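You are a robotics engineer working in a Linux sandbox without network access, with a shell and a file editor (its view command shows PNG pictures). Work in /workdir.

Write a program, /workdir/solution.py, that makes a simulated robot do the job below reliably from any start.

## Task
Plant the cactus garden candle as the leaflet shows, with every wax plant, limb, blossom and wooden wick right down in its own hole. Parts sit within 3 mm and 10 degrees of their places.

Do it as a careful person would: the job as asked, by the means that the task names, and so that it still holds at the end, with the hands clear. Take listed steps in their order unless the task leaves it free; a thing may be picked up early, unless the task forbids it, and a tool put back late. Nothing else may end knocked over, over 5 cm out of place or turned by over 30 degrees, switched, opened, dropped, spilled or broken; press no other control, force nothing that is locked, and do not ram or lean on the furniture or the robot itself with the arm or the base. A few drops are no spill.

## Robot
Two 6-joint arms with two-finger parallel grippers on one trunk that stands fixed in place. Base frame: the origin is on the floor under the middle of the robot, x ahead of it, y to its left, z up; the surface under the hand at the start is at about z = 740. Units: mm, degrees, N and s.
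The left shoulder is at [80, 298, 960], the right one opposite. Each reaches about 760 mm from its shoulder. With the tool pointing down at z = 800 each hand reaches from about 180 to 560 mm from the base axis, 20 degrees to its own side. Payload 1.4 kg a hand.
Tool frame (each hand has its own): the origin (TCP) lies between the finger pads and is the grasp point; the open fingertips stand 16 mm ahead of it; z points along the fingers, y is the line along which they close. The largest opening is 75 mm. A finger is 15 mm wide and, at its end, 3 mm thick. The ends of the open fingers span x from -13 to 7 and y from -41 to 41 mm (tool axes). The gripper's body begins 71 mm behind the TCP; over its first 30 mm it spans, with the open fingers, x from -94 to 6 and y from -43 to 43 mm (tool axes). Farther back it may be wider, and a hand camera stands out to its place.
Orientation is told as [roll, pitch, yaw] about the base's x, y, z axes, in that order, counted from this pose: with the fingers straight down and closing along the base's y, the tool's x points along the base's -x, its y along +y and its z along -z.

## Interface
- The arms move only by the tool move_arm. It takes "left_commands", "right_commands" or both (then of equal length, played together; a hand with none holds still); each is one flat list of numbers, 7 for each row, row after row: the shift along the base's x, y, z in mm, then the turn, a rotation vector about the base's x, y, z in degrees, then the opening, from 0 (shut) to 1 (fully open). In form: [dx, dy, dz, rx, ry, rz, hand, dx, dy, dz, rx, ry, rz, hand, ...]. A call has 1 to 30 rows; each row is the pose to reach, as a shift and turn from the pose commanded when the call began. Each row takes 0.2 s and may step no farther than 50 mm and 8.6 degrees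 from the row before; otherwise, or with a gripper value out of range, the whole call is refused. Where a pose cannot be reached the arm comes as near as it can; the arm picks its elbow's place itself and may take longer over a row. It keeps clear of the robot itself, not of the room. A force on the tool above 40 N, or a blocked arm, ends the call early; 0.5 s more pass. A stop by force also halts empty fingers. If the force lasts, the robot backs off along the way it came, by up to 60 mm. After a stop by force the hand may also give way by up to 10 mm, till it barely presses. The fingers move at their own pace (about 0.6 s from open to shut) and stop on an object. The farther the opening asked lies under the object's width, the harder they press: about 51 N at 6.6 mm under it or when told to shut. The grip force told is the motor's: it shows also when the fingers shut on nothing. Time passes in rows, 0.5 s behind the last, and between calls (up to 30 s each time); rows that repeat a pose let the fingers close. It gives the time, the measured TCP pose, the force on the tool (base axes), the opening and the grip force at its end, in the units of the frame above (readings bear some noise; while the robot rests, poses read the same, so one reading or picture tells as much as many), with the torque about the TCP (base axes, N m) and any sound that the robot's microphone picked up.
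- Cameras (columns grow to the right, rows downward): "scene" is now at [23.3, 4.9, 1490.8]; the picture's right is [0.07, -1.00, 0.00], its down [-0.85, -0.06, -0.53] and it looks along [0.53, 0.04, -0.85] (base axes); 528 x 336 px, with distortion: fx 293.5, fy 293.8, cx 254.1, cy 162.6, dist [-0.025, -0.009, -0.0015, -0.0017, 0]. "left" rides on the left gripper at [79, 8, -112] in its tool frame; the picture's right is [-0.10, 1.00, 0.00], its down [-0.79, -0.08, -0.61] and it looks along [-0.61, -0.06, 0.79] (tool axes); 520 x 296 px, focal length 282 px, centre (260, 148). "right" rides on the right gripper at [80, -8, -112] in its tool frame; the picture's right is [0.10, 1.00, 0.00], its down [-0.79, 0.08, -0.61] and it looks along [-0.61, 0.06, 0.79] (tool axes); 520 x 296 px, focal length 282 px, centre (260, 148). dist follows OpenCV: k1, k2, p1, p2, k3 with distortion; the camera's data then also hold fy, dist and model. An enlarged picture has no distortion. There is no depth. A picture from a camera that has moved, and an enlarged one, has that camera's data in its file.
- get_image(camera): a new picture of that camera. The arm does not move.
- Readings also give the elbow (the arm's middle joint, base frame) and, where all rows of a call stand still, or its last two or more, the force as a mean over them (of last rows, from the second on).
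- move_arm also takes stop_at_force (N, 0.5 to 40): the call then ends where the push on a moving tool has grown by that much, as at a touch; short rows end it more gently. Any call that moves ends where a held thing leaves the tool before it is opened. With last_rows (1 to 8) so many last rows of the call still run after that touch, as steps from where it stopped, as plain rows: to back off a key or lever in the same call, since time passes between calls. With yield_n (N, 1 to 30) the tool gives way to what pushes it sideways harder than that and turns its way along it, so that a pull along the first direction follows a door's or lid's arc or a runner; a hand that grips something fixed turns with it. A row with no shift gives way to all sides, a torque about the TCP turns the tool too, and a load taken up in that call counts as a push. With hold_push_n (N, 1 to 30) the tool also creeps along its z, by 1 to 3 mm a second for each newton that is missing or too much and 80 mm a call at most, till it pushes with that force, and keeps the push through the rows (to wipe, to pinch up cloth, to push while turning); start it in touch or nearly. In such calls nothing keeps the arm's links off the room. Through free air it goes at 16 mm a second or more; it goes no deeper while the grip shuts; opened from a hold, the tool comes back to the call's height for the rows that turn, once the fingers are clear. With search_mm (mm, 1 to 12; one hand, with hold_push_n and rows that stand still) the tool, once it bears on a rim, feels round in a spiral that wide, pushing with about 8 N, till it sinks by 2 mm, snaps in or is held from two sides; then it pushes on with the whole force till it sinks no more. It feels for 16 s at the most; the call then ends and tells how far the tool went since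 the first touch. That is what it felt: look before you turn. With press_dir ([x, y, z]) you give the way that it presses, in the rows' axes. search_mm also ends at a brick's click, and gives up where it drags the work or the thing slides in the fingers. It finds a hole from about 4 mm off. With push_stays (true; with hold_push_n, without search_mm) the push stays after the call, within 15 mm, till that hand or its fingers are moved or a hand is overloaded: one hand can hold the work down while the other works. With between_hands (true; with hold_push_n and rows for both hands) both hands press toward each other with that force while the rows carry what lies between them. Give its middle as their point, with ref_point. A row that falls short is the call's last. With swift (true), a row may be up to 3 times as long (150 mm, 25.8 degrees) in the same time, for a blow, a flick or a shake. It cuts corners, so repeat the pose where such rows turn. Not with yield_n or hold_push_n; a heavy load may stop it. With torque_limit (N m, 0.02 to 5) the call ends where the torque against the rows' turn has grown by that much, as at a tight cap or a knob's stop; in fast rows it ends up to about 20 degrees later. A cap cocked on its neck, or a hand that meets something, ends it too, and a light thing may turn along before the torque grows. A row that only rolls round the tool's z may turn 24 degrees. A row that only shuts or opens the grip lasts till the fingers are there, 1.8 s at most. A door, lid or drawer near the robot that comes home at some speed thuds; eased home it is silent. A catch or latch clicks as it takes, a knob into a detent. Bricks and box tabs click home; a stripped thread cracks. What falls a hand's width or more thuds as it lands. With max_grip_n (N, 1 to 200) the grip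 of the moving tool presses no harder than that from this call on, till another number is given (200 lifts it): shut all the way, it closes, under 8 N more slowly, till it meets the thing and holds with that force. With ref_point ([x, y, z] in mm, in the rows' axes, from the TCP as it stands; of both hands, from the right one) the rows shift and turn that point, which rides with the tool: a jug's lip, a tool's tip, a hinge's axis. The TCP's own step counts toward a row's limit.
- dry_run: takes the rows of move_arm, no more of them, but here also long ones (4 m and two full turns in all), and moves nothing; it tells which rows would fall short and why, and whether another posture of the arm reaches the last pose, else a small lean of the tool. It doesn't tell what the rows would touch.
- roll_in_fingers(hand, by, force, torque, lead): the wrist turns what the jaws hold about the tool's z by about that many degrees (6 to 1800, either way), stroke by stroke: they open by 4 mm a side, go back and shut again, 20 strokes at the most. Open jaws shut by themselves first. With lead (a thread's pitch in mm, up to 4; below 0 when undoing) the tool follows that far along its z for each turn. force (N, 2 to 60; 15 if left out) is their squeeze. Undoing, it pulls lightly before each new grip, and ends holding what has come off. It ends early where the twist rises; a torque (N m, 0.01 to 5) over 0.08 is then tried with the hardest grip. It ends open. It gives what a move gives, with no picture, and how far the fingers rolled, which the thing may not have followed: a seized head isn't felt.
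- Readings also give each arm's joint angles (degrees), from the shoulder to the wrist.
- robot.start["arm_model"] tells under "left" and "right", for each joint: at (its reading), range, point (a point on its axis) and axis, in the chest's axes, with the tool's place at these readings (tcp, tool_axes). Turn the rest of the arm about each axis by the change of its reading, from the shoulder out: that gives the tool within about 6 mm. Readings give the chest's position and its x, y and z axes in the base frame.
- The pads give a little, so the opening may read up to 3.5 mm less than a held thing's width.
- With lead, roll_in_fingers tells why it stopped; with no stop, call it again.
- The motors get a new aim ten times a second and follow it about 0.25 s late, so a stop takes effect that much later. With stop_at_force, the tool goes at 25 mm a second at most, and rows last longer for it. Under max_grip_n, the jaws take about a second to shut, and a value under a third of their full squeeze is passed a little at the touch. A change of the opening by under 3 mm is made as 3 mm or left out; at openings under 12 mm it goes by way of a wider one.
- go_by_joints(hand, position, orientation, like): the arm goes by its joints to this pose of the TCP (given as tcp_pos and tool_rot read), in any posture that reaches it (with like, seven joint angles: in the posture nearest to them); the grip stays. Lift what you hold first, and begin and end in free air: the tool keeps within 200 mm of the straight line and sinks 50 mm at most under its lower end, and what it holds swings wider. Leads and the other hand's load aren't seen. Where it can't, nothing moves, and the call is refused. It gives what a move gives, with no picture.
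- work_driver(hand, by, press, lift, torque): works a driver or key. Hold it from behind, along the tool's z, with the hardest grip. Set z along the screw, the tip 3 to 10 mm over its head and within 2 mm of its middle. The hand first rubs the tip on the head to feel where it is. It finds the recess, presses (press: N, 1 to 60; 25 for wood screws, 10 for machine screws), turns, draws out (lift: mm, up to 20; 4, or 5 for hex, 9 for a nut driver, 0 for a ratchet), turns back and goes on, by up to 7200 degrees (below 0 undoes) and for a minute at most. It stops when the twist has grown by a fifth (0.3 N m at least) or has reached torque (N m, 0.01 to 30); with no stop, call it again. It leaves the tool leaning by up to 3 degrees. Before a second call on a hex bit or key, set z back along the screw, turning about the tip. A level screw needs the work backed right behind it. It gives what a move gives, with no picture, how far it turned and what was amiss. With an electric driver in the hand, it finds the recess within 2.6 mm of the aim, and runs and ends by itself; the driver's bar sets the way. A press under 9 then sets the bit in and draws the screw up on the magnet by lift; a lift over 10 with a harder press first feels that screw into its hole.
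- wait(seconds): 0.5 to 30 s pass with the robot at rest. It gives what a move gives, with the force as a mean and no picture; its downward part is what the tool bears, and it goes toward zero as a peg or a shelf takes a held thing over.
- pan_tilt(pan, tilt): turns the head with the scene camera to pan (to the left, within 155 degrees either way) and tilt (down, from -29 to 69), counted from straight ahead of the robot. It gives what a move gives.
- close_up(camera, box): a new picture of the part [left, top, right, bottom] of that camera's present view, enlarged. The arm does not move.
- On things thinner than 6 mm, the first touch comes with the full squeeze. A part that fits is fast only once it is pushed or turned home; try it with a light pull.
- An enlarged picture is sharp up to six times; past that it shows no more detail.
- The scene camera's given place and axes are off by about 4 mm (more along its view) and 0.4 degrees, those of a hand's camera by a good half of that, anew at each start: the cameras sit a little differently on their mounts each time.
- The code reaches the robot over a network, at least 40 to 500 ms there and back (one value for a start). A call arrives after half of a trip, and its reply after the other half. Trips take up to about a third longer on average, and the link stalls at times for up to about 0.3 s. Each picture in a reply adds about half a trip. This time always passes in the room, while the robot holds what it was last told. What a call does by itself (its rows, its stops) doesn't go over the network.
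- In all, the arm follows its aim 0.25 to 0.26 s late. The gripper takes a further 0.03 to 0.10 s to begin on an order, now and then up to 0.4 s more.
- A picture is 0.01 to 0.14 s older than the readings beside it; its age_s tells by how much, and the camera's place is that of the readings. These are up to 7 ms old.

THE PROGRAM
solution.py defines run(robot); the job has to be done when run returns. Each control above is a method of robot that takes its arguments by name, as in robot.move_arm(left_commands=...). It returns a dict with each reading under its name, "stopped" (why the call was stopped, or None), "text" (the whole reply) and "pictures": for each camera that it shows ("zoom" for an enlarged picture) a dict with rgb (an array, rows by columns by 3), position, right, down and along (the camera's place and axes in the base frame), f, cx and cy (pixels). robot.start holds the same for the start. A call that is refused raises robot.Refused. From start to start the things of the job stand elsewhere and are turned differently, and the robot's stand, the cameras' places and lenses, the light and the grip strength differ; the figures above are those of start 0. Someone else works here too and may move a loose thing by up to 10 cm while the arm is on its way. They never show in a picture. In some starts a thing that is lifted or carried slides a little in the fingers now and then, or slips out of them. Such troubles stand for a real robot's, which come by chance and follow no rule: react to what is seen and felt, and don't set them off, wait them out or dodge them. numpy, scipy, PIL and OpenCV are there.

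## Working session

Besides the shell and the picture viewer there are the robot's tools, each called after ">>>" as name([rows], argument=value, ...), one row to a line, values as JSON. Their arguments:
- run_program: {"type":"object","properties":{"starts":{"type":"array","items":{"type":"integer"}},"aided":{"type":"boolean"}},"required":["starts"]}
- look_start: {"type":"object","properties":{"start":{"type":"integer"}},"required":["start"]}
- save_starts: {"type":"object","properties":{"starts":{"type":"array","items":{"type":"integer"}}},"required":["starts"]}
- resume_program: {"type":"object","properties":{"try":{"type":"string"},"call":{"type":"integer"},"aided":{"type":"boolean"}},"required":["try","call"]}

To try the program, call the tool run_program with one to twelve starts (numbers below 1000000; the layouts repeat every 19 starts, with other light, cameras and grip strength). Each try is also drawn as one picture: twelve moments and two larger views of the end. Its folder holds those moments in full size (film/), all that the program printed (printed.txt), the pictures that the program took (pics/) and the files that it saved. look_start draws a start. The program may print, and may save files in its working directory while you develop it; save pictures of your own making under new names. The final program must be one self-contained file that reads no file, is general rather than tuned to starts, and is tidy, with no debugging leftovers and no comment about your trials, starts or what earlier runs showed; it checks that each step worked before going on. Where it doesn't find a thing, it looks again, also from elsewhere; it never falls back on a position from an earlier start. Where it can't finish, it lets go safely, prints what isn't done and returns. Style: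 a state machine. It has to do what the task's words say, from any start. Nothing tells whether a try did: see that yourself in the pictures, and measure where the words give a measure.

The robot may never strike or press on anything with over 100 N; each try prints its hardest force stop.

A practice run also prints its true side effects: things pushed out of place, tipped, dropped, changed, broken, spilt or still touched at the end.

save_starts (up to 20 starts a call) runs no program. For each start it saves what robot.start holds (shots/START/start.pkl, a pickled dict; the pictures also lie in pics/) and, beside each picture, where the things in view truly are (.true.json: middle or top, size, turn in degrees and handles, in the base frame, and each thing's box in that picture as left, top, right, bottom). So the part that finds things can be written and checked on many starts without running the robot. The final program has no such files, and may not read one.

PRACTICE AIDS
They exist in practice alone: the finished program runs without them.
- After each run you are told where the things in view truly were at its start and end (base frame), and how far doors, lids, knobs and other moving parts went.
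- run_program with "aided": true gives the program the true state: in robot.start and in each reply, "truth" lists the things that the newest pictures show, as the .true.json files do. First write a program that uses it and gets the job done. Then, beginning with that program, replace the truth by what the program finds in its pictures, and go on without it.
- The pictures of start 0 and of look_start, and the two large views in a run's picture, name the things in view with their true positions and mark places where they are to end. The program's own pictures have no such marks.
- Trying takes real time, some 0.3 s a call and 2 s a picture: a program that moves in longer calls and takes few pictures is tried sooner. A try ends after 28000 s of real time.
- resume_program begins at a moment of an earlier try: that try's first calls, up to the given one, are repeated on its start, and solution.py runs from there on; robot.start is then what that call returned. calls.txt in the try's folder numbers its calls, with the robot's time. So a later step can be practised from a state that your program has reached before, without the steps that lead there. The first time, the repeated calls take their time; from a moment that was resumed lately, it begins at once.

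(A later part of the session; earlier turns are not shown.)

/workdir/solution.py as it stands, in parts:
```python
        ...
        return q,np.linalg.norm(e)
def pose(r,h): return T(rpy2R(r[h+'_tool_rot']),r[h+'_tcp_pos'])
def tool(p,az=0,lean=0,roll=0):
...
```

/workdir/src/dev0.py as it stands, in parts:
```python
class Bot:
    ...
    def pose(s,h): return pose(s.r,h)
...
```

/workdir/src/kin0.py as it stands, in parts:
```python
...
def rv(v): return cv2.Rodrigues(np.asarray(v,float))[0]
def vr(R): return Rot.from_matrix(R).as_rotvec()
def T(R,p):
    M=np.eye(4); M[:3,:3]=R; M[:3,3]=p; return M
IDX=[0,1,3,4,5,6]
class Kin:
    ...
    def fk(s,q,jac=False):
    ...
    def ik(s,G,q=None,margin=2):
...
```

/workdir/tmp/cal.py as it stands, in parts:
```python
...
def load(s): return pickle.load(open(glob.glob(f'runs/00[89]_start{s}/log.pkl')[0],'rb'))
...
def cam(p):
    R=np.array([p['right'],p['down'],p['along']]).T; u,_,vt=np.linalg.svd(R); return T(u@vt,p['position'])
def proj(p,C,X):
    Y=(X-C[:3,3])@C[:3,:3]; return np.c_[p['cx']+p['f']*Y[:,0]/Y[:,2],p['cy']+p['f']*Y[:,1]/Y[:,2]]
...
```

```bash
cd /workdir; cat > tmp/cal3.py <<'EOF'
import sys; sys.path.insert(0,'tmp')
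from cal import *
obs,H3=pickle.load(open('tmp/obs.pkl','rb'))
H3=(H3-[0,4.8,0])*1.003
def pnp(p,C,X,uv):
    f=lambda x:(proj(p,C@T(rv(x[3:]),x[:3]),X)-uv).ravel()
    r=least_squares(f,np.zeros(6),x_scale=[1,1,1,.004,.004,.004]); return C@T(rv(r.x[3:]),r.x[:3]),np.sqrt(np.mean(r.fun**2))
for s in (2,3,9,13):
  for h in ('left','right'):
    O=[o for o in obs if o['s']==s and o['cam']==h]
    print(s,h)
    K=Kin(O[0]['model'][h])
    for o in O:
        if len(o['idx'])<8: continue
        C=cam(o['p']); Ct,e=pnp(o['p'],C,H3[o['idx']]+[*o['C0'][:2],781],o['uv'])
        P=pose(o['r'],h); M=np.linalg.inv(P)@C
        Pt=Ct@np.linalg.inv(M)
        q=np.array(o['r'][h+'_joint angles'])[IDX]
        qr,_=K.ik(P,q); qt,_=K.ik(Pt,q)
        print(q,'dp',Pt[:3,3]-P[:3,3],'dr',np.degrees(vr(Pt[:3,:3]@P[:3,:3].T)),'dq',qt-qr,'fk',np.round(np.abs(qr-q).max(),2))
    print(M[:3,3])
EOF
time python3 tmp/cal3.py
```

```text
2 left
[27.6 22.8 93.  55.5 93.8 -6.7] dp [-0.4   1.91 -4.25] dr [-2.08  0.99  3.75] dq [-1.44  0.07  0.76 -0.76 -1.92  2.64] fk 0.09
[ 24.1  41.1  67.8  70.   89.8 -16.6] dp [-0.65  1.47 -4.57] dr [-1.59  0.87  4.02] dq [-1.17  0.12  0.81 -0.82 -1.75  2.88] fk 0.09
[ 13.1  48.1  53.1  74.8  82.1 -91.5] dp [-2.84  3.59 -3.53] dr [-1.18  0.92  4.13] dq [-0.74 -0.08  0.81 -0.61 -1.12  3.52] fk 0.07
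[23.8 50.9 55.2 71.1 78.1 77.9] dp [ 5.18  4.18 -0.8 ] dr [-1.04  2.04  4.29] dq [-1.27  0.74 -0.62  0.64 -1.63  3.17] fk 0.02
[ 21.3  34.2  74.3  68.8  88.3 -27.3] dp [-2.06  1.37 -5.09] dr [-1.59  0.74  3.93] dq [-1.07 -0.19  1.39 -1.2  -1.61  2.95] fk 0.09
[ 16.9  24.8  93.2  53.5  79.8 -21.2] dp [-0.97  0.81 -3.45] dr [-1.69  1.35  3.51] dq [-1.11  0.37  0.46 -0.53 -1.63  2.71] fk 0.06
[17.7 51.6 50.9 74.7 66.2 88.7] dp [ 6.41  4.55 -0.51] dr [-0.77  2.66  4.07] dq [-1.11  1.3  -1.66  1.3  -1.4   3.32] fk 0.05
[ 40.9  44.4  60.4  76.2 101.1  64.5] dp [ 2.17  2.17 -2.15] dr [-1.64  0.76  4.27] dq [-1.23 -0.54  1.45 -0.86 -1.79  3.05] fk 0.08
[26.1 36.9 69.7 72.3 90.1 -0.7] dp [-1.44  1.24 -4.12] dr [-1.41  0.61  3.99] dq [-1.04 -0.53  1.8  -1.37 -1.48  2.98] fk 0.04
[ 25.7  49.8  52.9  79.8  92.6 -17.3] dp [-0.81  1.99 -5.49] dr [-1.69  0.56  3.98] dq [-1.21 -0.41  1.82 -1.55 -1.88  2.69] fk 0.05
[ 23.8  39.5  66.5  73.7  89.9 -18.1] dp [-1.49  1.59 -4.81] dr [-1.66  0.48  3.97] dq [-1.13 -0.54  1.9  -1.61 -1.69  2.85] fk 0.2
[  78.8     7.77 -111.41]
2 right
[42.9 46.5 56.4 68.  90.5 17.8] dp [ 1.24  3.31 -5.76] dr [0.06 1.01 0.28] dq [-0.06  2.   -2.18  0.88 -0.78 -0.23] fk 0.11
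[ 36.4  42.3  64.9  61.7  89.9 -24.5] dp [-0.61  2.43 -4.68] dr [0.16 0.87 0.56] dq [ 0.06  1.   -0.7   0.3  -0.73 -0.36] fk 0.06
[40.2 36.9 75.6 53.6 88.6  8. ] dp [ 1.74  2.24 -4.88] dr [0.05 0.76 0.4 ] dq [-0.12  1.46 -1.29  0.39 -0.64 -0.38] fk 0.06
[41.5 45.4 56.6 68.7 89.4 14.3] dp [ 2.37  2.57 -6.02] dr [0.23 0.84 0.28] dq [-0.21  1.76 -1.68  0.41 -0.8  -0.37] fk 0.04
[44.1 45.6 59.1 64.6 91.1 31.6] dp [ 3.03  2.33 -6.99] dr [0.15 0.73 0.43] dq [-0.27  1.82 -1.57  0.17 -0.73 -0.57] fk 0.04
[45.7 42.  66.3 61.2 96.6 17.4] dp [ 2.21  2.6  -7.11] dr [0.03 1.14 0.19] dq [-0.27  1.99 -1.8   0.56 -0.9  -0.31] fk 0.11
[45.  51.  46.4 75.8 95.3 18.2] dp [ 0.76  3.99 -6.73] dr [0.14 1.1  0.44] dq [-0.02  2.25 -2.55  0.95 -0.92 -0.35] fk 0.04
[36.6 45.9 57.7 68.1 86.  -9.6] dp [ 0.66  3.12 -5.33] dr [0.41 0.98 0.48] dq [-0.05  1.51 -1.41  0.47 -0.98 -0.41] fk 0.13
[ 37.4  52.8  45.9  73.5  90.  -24.7] dp [ 1.36  0.82 -5.39] dr [0.35 1.22 0.23] dq [-0.37  1.78 -2.1   1.08 -1.09 -0.46] fk 0.14
[ 37.1  53.6  44.3  75.   88.9 -21.7] dp [ 0.33  2.65 -5.71] dr [0.29 1.18 0.52] dq [-0.08  1.94 -2.31  1.14 -1.01 -0.49] fk 0.12
[40.  50.6 52.4 68.8 88.7  5.5] dp [ 2.31  1.92 -5.46] dr [0.13 1.14 0.3 ] dq [-0.28  2.26 -2.82  1.36 -0.9  -0.46] fk 0.16
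[38.1 41.9 65.9 60.8 86.5 -1.3] dp [ 1.16  3.09 -5.73] dr [0.38 0.82 0.72] dq [-0.07  1.43 -1.11  0.13 -0.94 -0.62] fk 0.1
[ 27.9  52.7  46.1  70.6  80.2 -66.9] dp [ 0.77  0.88 -5.89] dr [0.7  0.75 0.67] dq [-0.3   0.87 -0.34 -0.05 -1.13 -0.79] fk 0.14
[ 34.3  42.6  66.1  59.4  86.2 -32.8] dp [ 1.42  0.86 -6.37] dr [0.55 0.84 0.52] dq [-0.35  1.05 -0.41 -0.2  -1.08 -0.66] fk 0.08
[  79.82   -7.54 -111.59]
3 left
[34.6 58.2 36.4 72.1 92.2 34.1] dp [ 0.76  0.69 -0.09] dr [-0.59 -0.74 -2.14] dq [-0.15 -1.7   3.32 -2.64 -0.6  -2.21] fk 0.08
[36.  58.7 36.4 74.  99.2 15. ] dp [ 1.57  1.83 -1.26] dr [-0.86 -0.38 -2.36] dq [-0.39 -2.33  4.7  -3.59 -1.01 -2.63] fk 0.2
[29.9 59.9 34.6 74.7 90.9 -5.8] dp [ 0.97 -0.31 -0.83] dr [-0.54 -0.85 -2.26] dq [ 0.01 -2.1   4.2  -3.14 -0.49 -2.2 ] fk 0.41
[34.4 51.7 49.9 64.  92.3 29.6] dp [ 1.55  2.46 -0.73] dr [-0.71 -0.72 -2.41] dq [-0.42 -1.35  2.74 -2.47 -0.91 -2.69] fk 0.04
[ 23.6  55.1  42.6  70.2  80.6 -16.8] dp [ 1.16  0.24 -0.33] dr [-0.4  -1.4  -2.08] dq [ 0.01 -1.81  3.47 -2.75 -0.26 -2.09] fk 0.12
[ 24.6  52.5  47.4  67.6  83.9 -18.5] dp [ 1.63  0.07 -1.12] dr [-0.53 -1.11 -2.21] dq [-0.08 -1.29  2.66 -2.36 -0.54 -2.24] fk 0.11
[ 26.2  54.8  41.6  70.9  85.  -13.6] dp [ 2.18  1.62 -0.85] dr [-0.64 -1.12 -2.12] dq [-0.29 -1.71  3.43 -2.78 -0.64 -2.33] fk 0.15
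[32.8 47.1 59.1 59.2 96.7 -4.7] dp [ 0.55  0.44 -0.93] dr [-0.47 -0.66 -2.21] dq [-0.1  -1.28  2.55 -2.32 -0.64 -2.23] fk 0.17
[ 24.4  56.2  40.7  71.3  82.3 -15.2] dp [ 1.82  1.12 -0.72] dr [-0.52 -1.26 -2.1 ] dq [-0.16 -1.77  3.49 -2.78 -0.44 -2.24] fk 0.1
[33.5 63.7 26.6 78.8 94.8  8.1] dp [ 0.89  0.45 -0.85] dr [-0.62 -0.67 -2.16] dq [-0.11 -3.17  6.38 -4.3  -0.6  -2.19] fk 0.08
[26.9 55.4 42.4 71.1 83.8 -0.3] dp [ 1.8   0.92 -1.3 ] dr [-0.62 -1.18 -2.18] dq [-0.15 -1.55  3.18 -2.71 -0.49 -2.29] fk 0.11
[32.2 58.  34.4 77.1 93.5  3. ] dp [ 1.16  0.34 -1.04] dr [-0.63 -0.71 -2.08] dq [-0.11 -2.11  4.25 -3.19 -0.57 -2.12] fk 0.04
[  79.2     7.68 -111.3 ]
3 right
[28.8 47.8 57.5 62.1 94.8 -3.9] dp [-1.29  3.32 -0.15] dr [ 2.03 -0.9   1.93] dq [-0.04 -2.32  4.14 -3.7  -1.77 -1.6 ] fk 0.04
[29.2 49.9 49.1 69.8 94.   7.1] dp [-1.22  1.95 -0.67] dr [ 1.97 -1.22  1.55] dq [-0.1  -3.16  5.84 -4.78 -1.45 -1.38] fk 0.12
[ 22.6  50.2  51.   67.   88.7 -32.5] dp [0.97 0.98 0.66] dr [ 2.03 -1.57  1.94] dq [-0.39 -2.94  5.16 -4.37 -1.77 -1.99] fk 0.05
[27.9 48.9 55.2 64.2 92.9 -3.6] dp [-0.54  1.29 -0.17] dr [ 2.01 -1.07  1.57] dq [-0.27 -2.58  4.65 -4.   -1.65 -1.52] fk 0.2
[31.4 49.1 51.5 66.6 91.7 32.8] dp [-1.7   3.54 -0.85] dr [ 1.81 -1.29  1.6 ] dq [ 0.14 -2.61  5.07 -4.53 -1.19 -1.2 ] fk 0.12
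[33.6 60.  30.3 80.3 94.4 37.2] dp [-0.53  4.36  0.24] dr [ 2.46 -1.18  1.53] dq [-0.02 -4.6   8.87 -6.7  -1.66 -1.27] fk 0.2
[24.1 52.8 48.4 68.3 86.3 -5.8] dp [-0.95  1.78  0.49] dr [ 1.98 -1.56  1.73] dq [-0.14 -3.31  5.96 -4.77 -1.52 -1.6 ] fk 0.22
[ 19.3  55.4  41.5  72.3  83.5 -40.3] dp [1.43 0.16 1.02] dr [ 2.12 -1.78  1.99] dq [-0.54 -3.6   6.52 -5.01 -1.91 -2.19] fk 0.06
[27.3 48.7 55.6 63.2 91.7 -3. ] dp [-0.93  1.01 -0.19] dr [ 1.99 -1.26  1.67] dq [-0.25 -2.85  5.16 -4.37 -1.61 -1.59] fk 0.05
[27.4 56.7 38.1 75.3 92.6 -8.1] dp [-0.92  1.51 -0.71] dr [ 2.08 -1.16  1.63] dq [-0.21 -4.15  7.85 -5.74 -1.64 -1.56] fk 0.12
[ 24.   56.1  38.2  77.2  88.9 -15.8] dp [-0.83  1.34 -0.05] dr [ 2.12 -1.5   1.73] dq [-0.23 -4.46  8.23 -5.94 -1.63 -1.71] fk 0.16
[ 18.6  49.8  52.9  65.6  81.1 -32.3] dp [ 1.06 -0.57  1.49] dr [ 2.01 -2.05  1.79] dq [-0.56 -3.12  5.4  -4.51 -1.76 -2.04] fk 0.07
[30.2 53.4 44.5 71.8 95.5  3.5] dp [-1.16  2.64 -0.96] dr [ 2.11 -0.85  1.73] dq [-0.11 -3.09  5.83 -4.66 -1.73 -1.55] fk 0.1
[  80.16   -7.92 -111.58]
9 left
[ 25.   44.2  62.5  66.   81.4 -48.9] dp [ 2.    6.12 -5.48] dr [ 2.23  2.5  -0.26] dq [-0.42  4.01 -5.7   5.01  0.91 -0.78] fk 0.06
[ 32.7  47.3  51.3  79.1  89.3 -17.9] dp [ 4.32  8.72 -4.57] dr [ 2.51  1.86 -0.3 ] dq [-0.75  3.97 -5.58  4.53  1.11 -1.07] fk 0.08
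[ 30.   44.1  62.9  67.   86.  -26.6] dp [ 3.5   7.91 -4.78] dr [ 2.58  2.4  -0.43] dq [-0.65  4.11 -5.81  5.14  0.97 -1.15] fk 0.04
[37.3 44.5 58.3 72.1 91.6 11.1] dp [ 6.91 10.02 -5.89] dr [ 2.67  1.84 -0.8 ] dq [-1.06  3.98 -5.33  4.35  0.92 -1.92] fk 0.09
[ 28.7  35.7  75.2  58.8  87.6 -40.3] dp [ 2.08  6.76 -5.92] dr [ 2.6   2.45 -0.36] dq [-0.46  3.42 -4.19  4.2   0.98 -0.98] fk 0.04
[ 30.5  52.4  48.1  74.6  88.9 -44.7] dp [ 1.74  8.38 -5.17] dr [ 2.45  2.11 -0.34] dq [-0.57  3.96 -5.82  4.93  1.   -0.97] fk 0.06
[ 35.1  35.4  76.9  57.7  92.6 -14. ] dp [ 6.82 10.65 -6.65] dr [ 2.55  2.35 -0.39] dq [-1.33  3.63 -4.26  3.92  0.51 -1.81] fk 0.1
[ 47.3  55.9  40.5  79.8 101.   62.8] dp [10.47 14.04 -6.64] dr [ 3.56  1.71 -0.57] dq [ -1.55   6.8  -11.35   6.11   1.13  -2.21] fk 0.15
[  80.3     8.16 -111.57]
9 right
[ 28.   40.5  65.9  70.3  86.8 -14.8] dp [4.83 3.42 0.15] dr [-0.87 -0.29  0.77] dq [ 0.49  1.83 -3.1   1.45  0.89 -0.33] fk 0.09
[ 21.4  48.   54.7  72.5  84.2 -71. ] dp [ 1.96  3.74 -0.65] dr [-0.37 -0.09  1.02] dq [ 0.47  1.02 -1.64  0.73  0.33 -0.58] fk 0.1
[ 27.4  46.5  54.   78.4  88.8 -29.1] dp [ 4.98  3.2  -1.04] dr [-0.42 -0.26  0.87] dq [ 0.31  1.86 -3.03  1.14  0.48 -0.57] fk 0.14
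[31.6 52.9 46.9 80.1 90.2 -3.2] dp [ 7.12  3.01 -0.6 ] dr [-0.97  0.05  0.57] dq [ 0.19  4.3  -7.75  4.    0.8  -0.38] fk 0.08
[38.4 29.4 84.5 57.2 96.6 19.9] dp [ 5.66  1.95 -0.71] dr [-1.01 -0.28  0.66] dq [ 0.15  1.68 -2.38  1.03  0.88 -0.66] fk 0.06
[ 29.3  41.2  66.6  67.4  89.6 -19.1] dp [4.49 3.38 0.53] dr [-0.89 -0.13  0.81] dq [ 0.45  1.87 -3.22  1.68  0.81 -0.42] fk 0.11
[ 25.3  35.9  74.8  63.7  84.2 -23.5] dp [ 4.49  2.8  -0.44] dr [-0.6  -0.45  0.91] dq [ 0.42  1.17 -1.81  0.55  0.69 -0.56] fk 0.08
[33.1 30.  83.4 57.5 90.2  9. ] dp [ 5.41  1.88 -0.23] dr [-0.96 -0.32  0.65] dq [ 0.24  1.55 -2.36  1.06  0.91 -0.56] fk 0.05
[ 25.2  36.3  76.5  59.5  85.3 -34. ] dp [3.23 3.38 0.88] dr [-0.91 -0.34  0.9 ] dq [ 0.62  1.09 -1.93  0.96  0.92 -0.4 ] fk 0.05
[ 28.2  37.5  69.8  68.6  86.6 -11. ] dp [4.64 3.21 0.35] dr [-0.85 -0.33  0.83] dq [ 0.49  1.62 -2.75  1.26  0.88 -0.41] fk 0.07
[  79.53   -7.52 -111.17]
13 left
[40.3 48.2 54.3 66.7 95.7 43.8] dp [ 2.94 12.69 -5.57] dr [-0.09  3.91  3.59] dq [-2.31  2.02 -2.28  3.38 -2.29  1.68] fk 0.08
[38.8 48.3 53.5 68.9 93.8 37.9] dp [ 2.05 11.43 -5.77] dr [-0.05  3.84  3.59] dq [-2.15  2.12 -2.29  3.26 -2.18  1.75] fk 0.14
[ 28.4  49.8  52.   69.5  88.5 -29.4] dp [-2.79  9.05 -6.84] dr [-0.53  4.09  3.96] dq [-1.76  3.01 -3.91  4.17 -2.07  2.48] fk 0.11
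[38.3 56.5 35.3 81.  92.7 38. ] dp [ 3.7  11.91 -4.86] dr [0.15 4.04 4.1 ] dq [-2.28  4.68 -7.5   4.91 -2.13  2.03] fk 0.22
[ 27.1  46.2  57.3  67.9  84.9 -20.5] dp [-2.03  9.03 -5.54] dr [-0.51  4.24  3.9 ] dq [-1.87  2.87 -3.62  4.08 -2.06  2.31] fk 0.08
[29.2 47.1 54.  69.8 85.3 -6.2] dp [-0.6  10.34 -4.24] dr [-0.37  4.16  4.01] dq [-2.05  2.76 -3.68  4.17 -2.02  2.25] fk 0.08
[ 19.4  54.2  43.8  70.   77.8 -72.3] dp [-4.35 10.18 -6.59] dr [-0.88  4.6   3.87] dq [-1.6   4.25 -6.93  6.15 -1.86  2.72] fk 0.1
[ 30.6  51.3  51.2  68.7  90.4 -19.8] dp [-0.57 11.35 -6.53] dr [-0.58  4.2   4.1 ] dq [-2.18  3.33 -4.59  4.61 -2.31  2.23] fk 0.14
[ 32.3  39.   71.4  55.9  93.1 -14. ] dp [-0.22 11.63 -8.73] dr [-0.88  4.2   3.65] dq [-2.39  2.35 -2.22  3.08 -2.59  1.84] fk 0.05
[ 28.6  51.2  50.6  69.1  88.4 -30.5] dp [-2.49  9.95 -6.82] dr [-0.64  4.23  3.83] dq [-1.9   3.18 -4.32  4.48 -2.27  2.24] fk 0.05
[  79.65    8.32 -111.27]
13 right
[37.1 49.3 52.9 68.8 94.7 51.8] dp [ 1.46 -6.32 -2.12] dr [-2.75  1.19  1.61] dq [-0.16  3.17 -5.43  4.67  1.22 -1.96] fk 0.09
[ 26.8  50.4  49.1  74.7  90.8 -20.4] dp [ 4.05 -6.38  2.62] dr [-1.87  2.11  1.79] dq [-0.53  4.96 -9.43  7.14  0.56 -2.36] fk 0.08
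[29.9 50.8 49.  75.7 89.9  6.2] dp [ 2.49 -7.17  2.13] dr [-2.25  1.54  1.43] dq [-0.37  3.75 -7.09  5.78  1.08 -1.86] fk 0.06
[36.2 49.7 48.  74.5 93.3 48.4] dp [ 1.52 -6.62 -1.96] dr [-2.89  0.98  1.31] dq [-0.09  3.36 -5.8   4.83  1.59 -1.6 ] fk 0.1
[33.8 36.8 76.2 55.6 96.  10. ] dp [ 1.08 -6.87  1.02] dr [-2.5   1.66  1.59] dq [-0.32  2.01 -3.48  4.01  0.8  -2.1 ] fk 0.05
[29.4 36.6 71.8 60.8 89.7  4. ] dp [ 1.63 -6.96  1.33] dr [-2.28  1.57  1.59] dq [-0.36  2.24 -3.95  4.19  0.89 -2.12] fk 0.07
[ 25.5  40.3  66.8  63.   89.8 -27.9] dp [ 3.51 -5.89  0.79] dr [-1.75  1.76  1.86] dq [-0.49  2.78 -4.8   4.37  0.47 -2.45] fk 0.07
[30.2 49.7 51.7 72.3 90.4  9.6] dp [ 2.78 -7.9   1.65] dr [-2.15  1.6   1.6 ] dq [-0.51  3.43 -6.41  5.41  0.87 -2.19] fk 0.05
[29.8 41.3 64.4 64.9 88.5 11.5] dp [ 1.5  -6.85  0.47] dr [-2.26  1.36  1.65] dq [-0.28  2.33 -4.06  4.07  1.   -2.1 ] fk 0.11
[ 22.7  38.2  71.7  58.4  87.2 -38.4] dp [ 3.78 -6.5   1.13] dr [-1.72  1.98  1.72] dq [-0.62  2.89 -5.13  4.84  0.4  -2.45] fk 0.1
[ 22.7  42.6  62.2  67.4  82.4 -17.9] dp [ 3.76 -7.36  0.94] dr [-1.62  1.8   1.71] dq [-0.63  3.33 -5.87  5.13  0.54 -2.44] fk 0.15
[  79.65   -8.4  -111.8 ]
real	0m0.959s
user	0m1.120s
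sys	0m0.040s
```

```bash
cd /workdir; cat > tmp/cal4.py <<'EOF'
import sys; sys.path.insert(0,'tmp')
from cal import *
obs,H3=pickle.load(open('tmp/obs.pkl','rb'))
H3=(H3-[0,4.8,0])*1.003
def fit(s,mode):
    O=[o for o in obs if o['s']==s and o['cam']!='scene']
    KK={h:Kin(O[0]['model'][h]) for h in ('left','right')}
    for o in O:
        h=o['cam'];K=KK[h]
        o['P']=pose(o['r'],h); o['M']=np.linalg.inv(o['P'])@cam(o['p'])
        o['q']=K.ik(o['P'],np.array(o['r'][h+'_joint angles'])[IDX])[0]
        A,J,P=K.fk(o['q'],True); o['A']=A; o['J']=J
        g=np.array([0,0,-1.]); com=[(P[1]+P[2])/2,(P[2]+P[3])/2,P[3],(A@[-44,0,-100,1])[:3]]; m=[1.4,1.0,0.6,0.9]
        o['tau']=np.array([sum(mm*np.cross(c-P[j],g)@J[3:,j] for k,(mm,c) in enumerate(zip(m,com)) if k>=[0,0,1,3,3,3][j]) for j in range(6)])*0.0098
    n=6+6+3+1
    sig=np.r_[[1,1,1,2,2,2],[2,2,2,.3,.3,.3] if mode<2 else [3,3,3,2,2,2],[.1,.2,.5] if mode>=1 else [1e-4]*3,0.003]
    def f(x):
        out=[]
        W=T(rv([0,0,np.radians(x[3])]),[*(O[0]['C0'][:2]+x[:2]),781+x[2]])
        for o in O:
            y=x[4:4+n] if o['cam']=='left' else x[4+n:]
            dq=y[:6].copy(); dq[1:4]+=y[12:15]*o['tau'][1:4]
            K=KK[o['cam']]
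            C=K.fk(o['q']+dq)@np.linalg.inv(o['A'])@o['P']@o['M']@T(rv(np.radians(y[9:12])),y[6:9])
            p=dict(o['p']); p['f']*=1+y[15]
            out.append((proj(p,C,H3[o['idx']]@W[:3,:3].T+W[:3,3])-o['uv']).ravel()/0.5)
        out.append(x/np.r_[5,5,2,1,sig,sig]); return np.concatenate(out)
    r=least_squares(f,np.zeros(4+2*n),max_nfev=6)
    return r.x,np.sqrt(np.mean(r.fun[:-len(r.x)]**2))*0.5
for s in (2,3,4,7,9,13,16,18):
    for mode in (0,1,2):
        x,e=fit(s,mode); print(s,mode,'e %.2f'%e,x[:4],x[4:20] if mode else '',x[20:] if mode else '',sep=' ')
EOF
time python3 tmp/cal4.py
```

```text
2 0 e 0.60 [ 1.31 -2.17 -2.83  0.49]  
2 1 e 0.59 [-0.57 -2.88 -1.38  0.22] [-0.65 -0.66  1.41 -1.61 -1.42  3.69 -0.1   2.96  0.72  0.3   0.   -0.15  0.02  0.13 -0.76 -0.  ] [-1.03  0.32  0.87 -0.72 -1.72 -1.51  1.71  2.49 -0.1   0.12 -0.04 -0.13  0.03 -0.01 -0.8   0.  ]
2 2 e 0.59 [-0.49 -2.56 -1.11  0.23] [-0.69 -0.71  1.44 -1.6  -1.41  2.29 -2.88  3.33  0.8   0.34  0.83 -1.26  0.02  0.13 -0.78 -0.  ] [-1.04  0.25  0.9  -0.78 -1.76 -1.1   1.07  2.93 -0.09  0.21  0.18 -0.49  0.03 -0.   -0.82  0.  ]
3 0 e 0.59 [ 6.89 -0.99  0.77  0.3 ]  
3 1 e 0.58 [ 7.63 -0.41  0.33  0.33] [-0.59  0.5   0.46 -1.83 -0.71 -2.23 -1.08  3.22 -0.08  0.21  0.03  0.22 -0.03  0.02 -0.38 -0.  ] [-1.03  0.18 -0.66 -2.46 -2.48 -2.65  0.82  0.54 -1.92  0.14 -0.14 -0.34 -0.04  0.28 -0.97 -0.  ]
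3 2 e 0.57 [ 8.04 -1.06  0.79  0.25] [-0.59  0.34  0.43 -1.94 -0.75 -0.87  1.59  3.89  0.04  0.36 -0.78  1.38 -0.03  0.03 -0.35 -0.  ] [-1.15  0.12 -0.65 -2.47 -2.56 -0.86 -2.45  0.91 -2.18  0.19  0.87 -1.84 -0.04  0.29 -1.04  0.  ]
4 0 e 0.48 [-15.24  -0.07  -0.34  -0.45]  
4 1 e 0.47 [-16.91  -0.75   0.72  -0.41] [ 0.05 -1.16  0.88  3.46  0.28 -1.26  0.75 -4.06  4.22  0.13  0.13  0.03  0.04  0.    0.53  0.  ] [ 0.36 -0.27  0.05  1.86  0.01 -1.99  0.09  1.9  -0.3  -0.04  0.08 -0.03  0.06  0.2   0.35  0.  ]
4 2 e 0.47 [-16.62  -0.85   0.47  -0.47] [ 0.05 -1.24  0.82  3.46  0.3  -1.64  0.06 -4.84  5.5   0.13  0.34 -0.2   0.04  0.01  0.63  0.  ] [ 0.33 -0.19  0.06  1.78 -0.01 -1.25 -1.35  2.18 -0.49 -0.02  0.51 -0.6   0.05  0.2   0.29  0.  ]
7 0 e 0.59 [-8.06  2.63  1.78  1.07]  
7 1 e 0.58 [-5.57 -0.19 -0.53  0.77] [ 0.31  2.08 -0.74  1.6   0.97 -4.36 -2.53 -0.18 -0.9  -0.29 -0.09  0.13 -0.11  0.06  0.13 -0.  ] [-0.48 -0.8   0.88  0.6  -0.85  1.42  1.27  0.3   1.34  0.38 -0.02 -0.06  0.02  0.05  0.1   0.  ]
7 2 e 0.58 [-5.1   1.32 -0.6   0.9 ] [ 0.15  2.13 -0.74  1.64  0.99 -3.45 -0.57 -0.6  -1.25 -0.38 -0.65  0.89 -0.11  0.06  0.11 -0.  ] [-0.46 -0.98  0.98  0.37 -0.96  1.5   1.56  1.15  2.3   0.65 -0.02 -0.28  0.02  0.06  0.16  0.  ]
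9 0 e 0.42 [-6.73  6.65 -2.65  2.11]  
9 1 e 0.42 [-7.04  5.88 -1.81  2.09] [-1.28  0.65  0.36  2.45  0.64  0.4  -3.24  1.96  2.72 -0.15  0.18  0.31  0.01  0.    0.74  0.  ] [ 0.65 -0.28  0.43 -0.85  0.1  -2.34 -0.3   4.78  1.65 -0.02 -0.15 -0.2   0.03  0.13  0.18  0.  ]
9 2 e 0.41 [-6.8   5.94 -1.72  2.14] [-1.35  0.58  0.39  2.38  0.58  1.04 -2.64  2.06  3.04 -0.1  -0.09  0.92  0.01  0.01  0.7   0.  ] [ 0.61 -0.32  0.53 -0.95  0.06 -1.59 -1.7   5.27  1.6   0.05  0.28 -0.89  0.03  0.13  0.1   0.  ]
13 0 e 0.53 [-9.22 -2.72  2.36  0.36]  
13 1 e 0.51 [-6.17 -3.45 -0.07  0.1 ] [-1.54  2.01 -0.07  3.   -2.31  2.78 -1.77 -0.1   3.03  0.21  0.24  0.19 -0.12 -0.08 -0.25  0.  ] [-0.52  2.3   0.46  1.65  0.34 -2.58 -1.82  4.5  -6.46 -0.28 -0.12 -0.05 -0.1  -0.1  -0.96 -0.  ]
13 2 e 0.50 [-6.47 -4.8   0.4   0.07] [-1.45  1.92 -0.07  2.98 -2.36  2.52 -3.15  0.2   3.69  0.32  0.53  0.01 -0.12 -0.08 -0.24  0.  ] [-0.61  2.25  0.58  1.68  0.36 -2.54 -2.29  4.91 -8.11 -0.35 -0.03 -0.08 -0.09 -0.11 -1.07  0.  ]
16 0 e 0.47 [ 4.52 -2.63 -3.72 -0.74]  
16 1 e 0.46 [ 2.55 -2.62 -2.38 -0.74] [ 0.32 -0.8   1.02 -2.17  0.77 -0.51 -0.03  0.76 -0.76  0.06 -0.03 -0.01  0.05  0.07 -0.52  0.  ] [-0.03 -0.57  1.42 -1.47  1.    1.69  2.35  2.76  1.92  0.12 -0.05 -0.16  0.04 -0.11 -0.02  0.  ]
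16 2 e 0.46 [ 2.87 -2.06 -2.18 -0.74] [ 0.25 -0.83  1.04 -2.18  0.76 -0.52  0.2   0.97 -0.93  0.09 -0.07  0.03  0.05  0.07 -0.54  0.  ] [-0.05 -0.6   1.48 -1.55  0.93  2.15  1.92  3.21  2.33  0.24  0.16 -0.61  0.04 -0.12  0.01  0.  ]
18 0 e 0.57 [-8.28 -9.29  1.57 -0.5 ]  
18 1 e 0.55 [-5.37 -8.73 -1.04 -0.58] [ 0.12  0.89 -0.16  0.16 -1.24 -2.38 -0.94  0.53  0.97  0.13  0.39  0.42 -0.07  0.04 -0.01  0.  ] [-1.53  2.99  0.34  3.19  0.75 -0.32 -0.92  5.47  0.61 -0.33 -0.14 -0.08 -0.14 -0.19 -1.21  0.  ]
18 2 e 0.55 [-5.35 -9.01 -0.79 -0.54] [ 0.11  0.84 -0.15  0.17 -1.29 -1.54  0.14  0.64  1.17  0.18 -0.02  1.13 -0.07  0.04 -0.01  0.  ] [-1.57  2.97  0.39  3.17  0.74 -0.36 -0.92  5.77  0.32 -0.33 -0.15 -0.1  -0.14 -0.19 -1.27  0.  ]
real	0m18.994s
user	0m31.406s
sys	0m0.048s
```

```bash
cd /workdir
cat > src/kin.py <<'EOF'
# ---------------------------------------------------------------- geometry
def rotation(v):
    return cv2.Rodrigues(np.asarray(v, float))[0]


def rotvec(R):
    return Rotation.from_matrix(R).as_rotvec()


def axis_turn(axis, degrees):
    """Rotation matrices about axis 0, 1 or 2, one for each of the angles."""
    a = np.radians(np.asarray(degrees, float))
    R = np.zeros(a.shape + (3, 3))
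    i, j = (axis + 1) % 3, (axis + 2) % 3
    R[..., axis, axis] = 1
    R[..., i, i] = R[..., j, j] = np.cos(a)
    R[..., j, i] = np.sin(a)
    R[..., i, j] = -np.sin(a)
    return R


def frame(R=np.eye(3), p=(0, 0, 0)):
    R, p = np.asarray(R, float), np.asarray(p, float)
    T = np.zeros(np.broadcast_shapes(R.shape[:-2], p.shape[:-1]) + (4, 4))
    T[..., :3, :3], T[..., :3, 3], T[..., 3, 3] = R, p, 1
    return T


def inverse(T):
    Rt = np.swapaxes(T[..., :3, :3], -1, -2)
    return frame(Rt, -(Rt @ T[..., :3, 3:])[..., 0])


def apply(T, X):
    X = np.asarray(X, float)
    if X.ndim == 1:
        return T[..., :3, :3] @ X + T[..., :3, 3]
    return X @ np.swapaxes(T[..., :3, :3], -1, -2) + T[..., None, :3, 3]


def shifted(T, d):
    T = T.copy()
    T[..., :3, 3] += d
    return T


def twist(x):
    """The frame of a small shift x[:3] in mm and turn x[3:] in degrees."""
    return frame(rotation(np.radians(x[3:6])), x[:3])


def unit(v):
    return v / np.linalg.norm(v, axis=-1, keepdims=True)


def apart(A, B):
    """Distance in mm and angle in degrees between two frames."""
    return (np.linalg.norm(A[:3, 3] - B[:3, 3]),
            np.degrees(np.linalg.norm(rotvec(A[:3, :3].T @ B[:3, :3]))))


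def blend(A, B, t):
    R = rotation(t * rotvec(B[:3, :3] @ A[:3, :3].T)) @ A[:3, :3]
    return frame(R, A[:3, 3] + t * (B[:3, 3] - A[:3, 3]))


def tool_turn(heading, lean, roll=0.0):
    """Tool axes with the fingers leaning from straight down toward a heading."""
    return axis_turn(2, heading) @ axis_turn(1, -np.asarray(lean, float)) @ DOWN @ axis_turn(2, roll)


# -------------------------------------------------------------- kinematics
DOWN = np.diag([-1.0, 1.0, -1.0])
SIDE = {"left": 1, "right": -1}
OTHER = {"left": "right", "right": "left"}
UPPER_ARM, FOREARM, FOREARM_BEND, WRIST_LINK = 264.0, 252.24, 13.76, 74.0
WRIST_TO_TCP = np.array([44.03, 0.0, 166.3])
FLANGE = np.array([[0.0, 0, 1], [0, 1, 0], [-1, 0, 0]])
LOW = np.array([-120.0, -88, 17, -88, -88, -118])
HIGH = np.array([120.0, 118, 175, 88, 88, 118])


def forward(hand, q, links=False):
    """Tool frames for joints (heading, shoulder, elbow, wrist pitch, yaw, roll)."""
    q = np.asarray(q, float)
    Rz = axis_turn(2, q[..., 0])
    fore = q[..., 1] + q[..., 2] - 90
    Rw = Rz @ axis_turn(1, fore + q[..., 3])
    shoulder = np.array([60.0, 300.0 * SIDE[hand], 960.0]) + 20 * Rz[..., 0]
    elbow = shoulder + UPPER_ARM * (Rz @ axis_turn(1, q[..., 1]))[..., 2]
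    wrist = elbow + FOREARM * (Rz @ axis_turn(1, fore - FOREARM_BEND))[..., 0]
    centre = wrist + WRIST_LINK * Rw[..., 0]
    R = Rw @ axis_turn(2, q[..., 4]) @ axis_turn(0, q[..., 5]) @ FLANGE
    T = frame(R, centre + R @ WRIST_TO_TCP)
    return (T, (shoulder, elbow, wrist, centre, Rw[..., 2])) if links else T


def backward(hand, T):
    """Joints for tool frames, and the degrees that they keep from their ends."""
    R = T[..., :3, :3]
    c = T[..., :3, 3] - R @ WRIST_TO_TCP - np.array([60.0, 300.0 * SIDE[hand], 960.0])
    heading = np.degrees(np.arctan2(c[..., 1], c[..., 0]))
    M = axis_turn(2, -heading) @ R @ FLANGE.T
    yaw = np.degrees(np.arcsin(np.clip(M[..., 1, 0], -1, 1)))
    pitch = np.arctan2(-M[..., 2, 0], M[..., 0, 0])
    roll = np.degrees(np.arctan2(-M[..., 1, 2], M[..., 1, 1]))
    r = np.hypot(c[..., 0], c[..., 1]) - 20 - WRIST_LINK * np.cos(pitch)
    z = c[..., 2] + WRIST_LINK * np.sin(pitch)
    cos = (r * r + z * z - UPPER_ARM ** 2 - FOREARM ** 2) / (2 * UPPER_ARM * FOREARM)
    bend = np.arccos(np.clip(cos, -1, 1))
    shoulder = np.degrees(np.arctan2(r, z) - np.arctan2(FOREARM * np.sin(bend), UPPER_ARM + FOREARM * np.cos(bend)))
    elbow = np.degrees(bend) + FOREARM_BEND
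    q = np.stack([heading, shoulder, elbow, np.degrees(pitch) - shoulder - elbow + 90, yaw, roll], -1)
    return q, np.minimum(q - LOW, HIGH - q).min(-1) - 100 * np.maximum(cos - 1, 0)


def read_pose(reply, hand):
    R = Rotation.from_euler("xyz", reply[hand + "_tool_rot"], degrees=True).as_matrix()
    return frame(R @ DOWN, reply[hand + "_tcp_pos"])
EOF
cat > src/head.py <<'EOF'
import pickle, time
import cv2
import numpy as np
from scipy import ndimage
from scipy.spatial.transform import Rotation
EOF
cat > src/dev1.py <<'EOF'
np.set_printoptions(precision=2,suppress=True,linewidth=170)
PARKQ={h:np.array([32*SIDE[h],-40,130,85,0,0.]) for h in SIDE}
class Bot:
    def __init__(s,robot):
        s.robot=robot; s.r=dict(robot.start); s.log=[]; s.grip={'left':1,'right':1}
        s.cmd={h:s.pose(h) for h in SIDE}
    def call(s,name,**k):
        r=getattr(s.robot,name)(**k); s.r.update(r); return r
    def pose(s,h): return read_pose(s.r,h)
    def rows(s,h,Ts,**k):
        for i in range(0,len(Ts),30):
            A0=s.cmd[h]; rows=[]
            for A in Ts[i:i+30]: rows+=[*(A[:3,3]-A0[:3,3]),*np.degrees(rotvec(A[:3,:3]@A0[:3,:3].T)),s.grip[h]]
            r=s.call('move_arm',**{h+'_commands':[float(x) for x in rows]},**k); s.cmd[h]=A
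            if r['stopped']: print('stopped',r['stopped']); s.cmd[h]=s.pose(h); break
        return r
    def line(s,h,G,step=40,hold=1,grip=None,**k):
        if grip is not None: s.grip[h]=grip
        d,a=apart(s.cmd[h],G); n=int(max(d/step,a/8))+1
        return s.rows(h,[blend(s.cmd[h],G,min(1,(i+1)/n)) for i in range(n+hold)],**k)
    def joint(s,h,q,hold=1):
        if np.shape(q)==(4,4):
            q,m=backward(h,q)
            if m<0: print('unreachable',q)
        q0=backward(h,s.cmd[h])[0]; n=1
        while True:
            Ts=forward(h,np.linspace(q0,q,n+1))
            if all(d<45 and a<8 for d,a in map(apart,Ts,Ts[1:])): break
            n+=1
        return s.rows(h,list(Ts[1:])+[Ts[-1]]*hold)
    def shot(s,cam,box=None,tag=''):
        r=s.call('get_image',camera=cam) if box is None else s.call('close_up',camera=cam,box=[float(b) for b in box])
        p=r['pictures'][cam if box is None else 'zoom']
        s.log.append(dict(tag=tag,cam=cam,pic=p,r={k:v for k,v in s.r.items() if k not in('pictures','text','arm_model')}))
        return p
    def save(s): pickle.dump(s.log,open('log.pkl','wb'))
def proj(p,X):
    d=np.asarray(X,float)-p['position']; z=d@p['along']
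    return np.array([p['cx']+p['f']*(d@p['right'])/z,p['cy']+p['f']*(d@p['down'])/z]).T
def boxat(uv,zoom,cam):
    W,H=(528,336) if cam=='scene' else (520,296)
    w,h=W/zoom/2,H/zoom/2
    u=np.clip(uv[0],w,W-w); v=np.clip(uv[1],h,H-h)
    return [u-w,v-h,u+w,v+h]
def tool(p,az=0,lean=0,roll=0): return frame(tool_turn(az,lean,roll),p)
EOF
cat > tmp/e.py <<'EOF'
def run(robot):
    import subprocess,os
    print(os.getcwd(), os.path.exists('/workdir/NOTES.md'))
    b=Bot(robot)
    for h in SIDE: print(backward(h,b.pose(h)),b.r[h+'_joint angles'])
    b.call('pan_tilt',pan=0,tilt=52)
    b.joint('left',PARKQ['left'])
    G=tool([560,-20,870],27,35); b.joint('right',G)
    print('err',b.pose('right')[:3,3]-G[:3,3],b.r['right_wrist_force'])
    for ax in (0,1,2):
        out=[]
        for d in [.5]*5+[-.5]*8+[.5]*3:
            G=shifted(G,np.eye(3)[ax]*d); b.rows('right',[G]); out.append(b.pose('right')[:3,3]-[560,-20,870])
        print(ax,np.array(out).T)
    b.call('wait',seconds=3); print(b.pose('right')[:3,3]-[560,-20,870])
    for k in range(8):
        G=shifted(G,[0,0,-3]); b.rows('right',[G]); print(b.pose('right')[:3,3]-G[:3,3],b.r['right_wrist_force'],b.r['t'])
    # finger views
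    b.joint('right',tool([420,-130,930],0,0))
    b.joint('left',tool([420,130,930],-90,52))
    for az in (0,90):
        b.joint('right',tool([420,-130,930],az,0))
        for g in (1,0):
            b.grip['right']=g; b.rows('right',[b.cmd['right']]*4)
            p=b.shot('left'); b.shot('left',boxat(proj(p,b.pose('right')[:3,3]+[0,0,30]),2.8,'left'),tag='finger')
            print('gap',b.r['right_finger_gap'])
    for g in (1,.6,.3,0):
        b.grip['right']=g; b.rows('right',[b.cmd['right']]*4); b.shot('right',tag='own'); b.shot('right',boxat([260,130],2.5,'right'),tag='ownz'); print('gap',b.r['right_finger_gap'])
    # proximity
    b.grip={'left':.5,'right':.5}
    b.joint('right',tool([400,-40,960],90,80,0))
    b.joint('left',tool([400,60,960],-90,80,90))
    for y in (30,10,-10,-20,-30,-40):
        G=tool([400,y,960],-90,80,90); r=b.line('left',G); print(y,b.pose('left')[:3,3],b.pose('right')[:3,3],b.r['left_wrist_force'])
    print(r['text'][-300:])
    p=b.shot('scene'); b.shot('scene',boxat(proj(p,[400,-40,960]),3,'scene'),tag='prox')
    b.save()
EOF
cat src/head.py src/kin.py src/dev1.py tmp/e.py > solution.py; (sleep 25; ps aux --sort=-rss | head -8 | cut -c1-200 > tmp/ps.txt) > /dev/null 2>&1 &
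```

```text
(no output)
```

>>> run_program(starts=[9], aided=true)

```text
start 9: the program ran to its end; ended at 128 s after 98 calls; force stops 0; side effects: none; picture: runs/010_start9/film.png
truly, at the start (base frame, mm): large barrel cactus middle [553.0, 180.0, 777.0], turned -90.0 degrees; tall cactus trunk middle [471.0, 376.0, 762.0], turned -56.0 degrees; small barrel cactus middle [589.0, 263.0, 767.0], turned 167.0 degrees; large cactus pad middle [553.0, -220.0, 785.0], turned 0.0 degrees; cactus arm middle [557.0, -250.0, 769.0], turned 167.0 degrees; cactus arm middle [338.0, -392.0, 769.0], turned -11.0 degrees; small cactus pad middle [458.0, 175.0, 774.0], turned -90.0 degrees; small cactus pad middle [458.0, 250.0, 774.0], turned -90.0 degrees; pink blossom middle [411.0, 339.0, 760.0], turned -137.0 degrees; yellow blossom middle [498.0, -195.0, 760.0], turned 97.0 degrees; orange blossom middle [505.0, -289.0, 760.0], turned -120.0 degrees; purple rosette middle [404.0, -264.0, 763.0], turned -72.0 degrees; green rosette middle [301.0, 10.0, 762.0], turned 122.0 degrees; red rosette middle [315.0, 148.0, 763.0], turned -92.0 degrees; blue rosette middle [339.0, 64.0, 762.0], turned -47.0 degrees; white rosette middle [401.0, -208.0, 762.0], turned -94.0 degrees
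truly, at the end (base frame, mm): small barrel cactus middle [589.0, 263.0, 767.0], turned 167.0 degrees; large cactus pad middle [553.0, -220.0, 785.0], turned 0.0 degrees; cactus arm middle [338.0, -392.0, 769.0], turned -11.0 degrees; small cactus pad middle [458.0, 175.0, 774.0], turned -90.0 degrees; pink blossom middle [411.0, 339.0, 760.0], turned -137.0 degrees; yellow blossom middle [498.0, -195.0, 760.0], turned 97.0 degrees; orange blossom middle [505.0, -289.0, 760.0], turned -120.0 degrees; purple rosette middle [404.0, -264.0, 763.0], turned -72.0 degrees; green rosette middle [301.0, 10.0, 762.0], turned 122.0 degrees; red rosette middle [315.0, 148.0, 763.0], turned -92.0 degrees; blue rosette middle [339.0, 64.0, 762.0], turned -47.0 degrees; white rosette middle [401.0, -208.0, 762.0], turned -94.0 degrees; wooden wick middle [363.0, -295.0, 769.0], turned -90.0 degrees; concrete trough middle [513.0, -20.0, 767.0], turned -90.0 degrees; beige work board middle [453.0, -20.0, 751.0], turned -90.0 degrees; cactus garden leaflet middle [740.0, 40.0, 873.0], turned -93.0 degrees
/workdir/runs/010_start9 True
(array([-27.31,   9.38,  94.92,  75.52,  -0.36, -27.41]), np.float64(12.483325024487826)) [27.3, 9.5, 0.0, 94.9, 75.5, 89.7, 27.4]
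(array([-33.95,   4.78, 100.62,  74.07,  -0.61, -33.86]), np.float64(13.930151814837757)) [-34.0, 4.8, 0.0, 100.6, 74.1, 90.6, -33.9]
err [-2.5  1.7  1.1] [-2.5, -0.6, 0.5]
0 [[-1.2 -0.2  1.1  0.5  0.9  1.   1.   1.   0.   0.  -1.3 -1.3 -2.2 -2.  -1.9 -2.1]
 [ 1.2  1.4  1.2  0.9  0.8  0.9  1.   0.9  0.7  0.6 -0.2 -0.2  0.8 -0.1 -0.3  0.4]
 [ 1.1  2.1  2.9  1.1  1.6  1.7  1.7  1.7  0.2  0.2 -1.8 -2.1 -2.3 -3.2 -3.4 -2.7]]
1 [[-1.6 -1.5 -1.5 -1.3 -0.2 -0.2 -0.1  0.2 -0.2  0.   0.   0.1  0.1  0.1  0.   0. ]
 [-0.4  0.1  0.1  1.7  1.4  1.5  1.4  0.   1.1  0.6  0.3  0.1  0.1  0.   0.   0. ]
 [-2.6 -2.1 -2.1 -0.3  1.2  1.2  1.2  0.6  0.7  0.3  0.2  0.2  0.2  0.2  0.2  0.1]]
2 [[-0.9 -0.9 -1.1 -1.1 -0.9 -0.9 -0.9 -0.4 -0.7 -0.7 -0.3 -0.3 -0.4 -0.4 -0.3 -0.3]
 [ 0.   0.1  0.   0.   0.   0.1  0.1 -0.7 -0.5 -0.6 -0.5 -0.5 -0.2 -0.3 -0.4 -0.4]
 [-1.1 -1.1 -0.9 -1.1  0.3  0.4  0.3  0.3  0.1 -0.1  0.1  0.2 -1.3 -1.3 -1.1 -0.9]]
[-0.2 -0.4 -0.8]
[ 0.  -0.7  0.7] [-4.7, -3.0, -0.6] 66.7
[ 0.2 -0.1  3.1] [-0.8, 0.2, 0.2] 67.8
[0.4 0.1 4.1] [0.1, 0.6, 0.3] 68.9
[-0.4 -0.5  3.4] [0.0, 0.2, 0.5] 70.0
[-0.1  0.   4.4] [-0.2, -0.6, 0.4] 71.1
[-0.8 -0.1  2.9] [0.9, -0.1, 0.4] 72.2
[ 0.6 -0.3  5.4] [3.6, 2.0, 0.8] 73.4
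[-0.5 -0.3  3.2] [1.0, 0.7, 0.4] 74.5
gap 75.0
gap 0.0
gap 75.0
gap 0.0
gap 75.0
gap 45.0
gap 23.0
gap 0.0
unreachable [-14.44  12.11 139.33 -26.19 -72.49 123.99]
30 [411.3  31.9 954.1] [400.4 -40.3 957.6] [-1.3, 0.5, -0.7]
10 [410.1  12.2 952.1] [400.4 -40.3 957.6] [-0.7, 1.3, 0.3]
-10 [410.4  -6.8 952.1] [400.5 -40.5 957.6] [-1.7, 0.0, 0.1]
-20 [413.8 -12.7 952.1] [403.2 -43.5 957.3] [-0.4, 2.9, 1.3]
-30 [417.5 -18.1 951.6] [407.4 -47.3 956.2] [-1.0, 5.1, 0.1]
-40 [421.8 -24.4 949.4] [411.7 -51.9 953.4] [-0.6, 7.6, -0.2]
ce: 0.0
right_joint angles: [15.3, 14.8, 0.0, 124.4, -16.9, 21.9, -30.0]
right_elbow: [144.0, -277.0, 1215.0]
left joints allow a turn about the tool's z of: [10.0, -220.0]
chest position: [0.1, -0.0, 960.1]
chest axes: [[1.0, 0.0, 0.0], [0.0, 1.0, 0.0], [0.0, 0.0, 1.0]]
head pan, tilt: [-0.1, 51.9]
```

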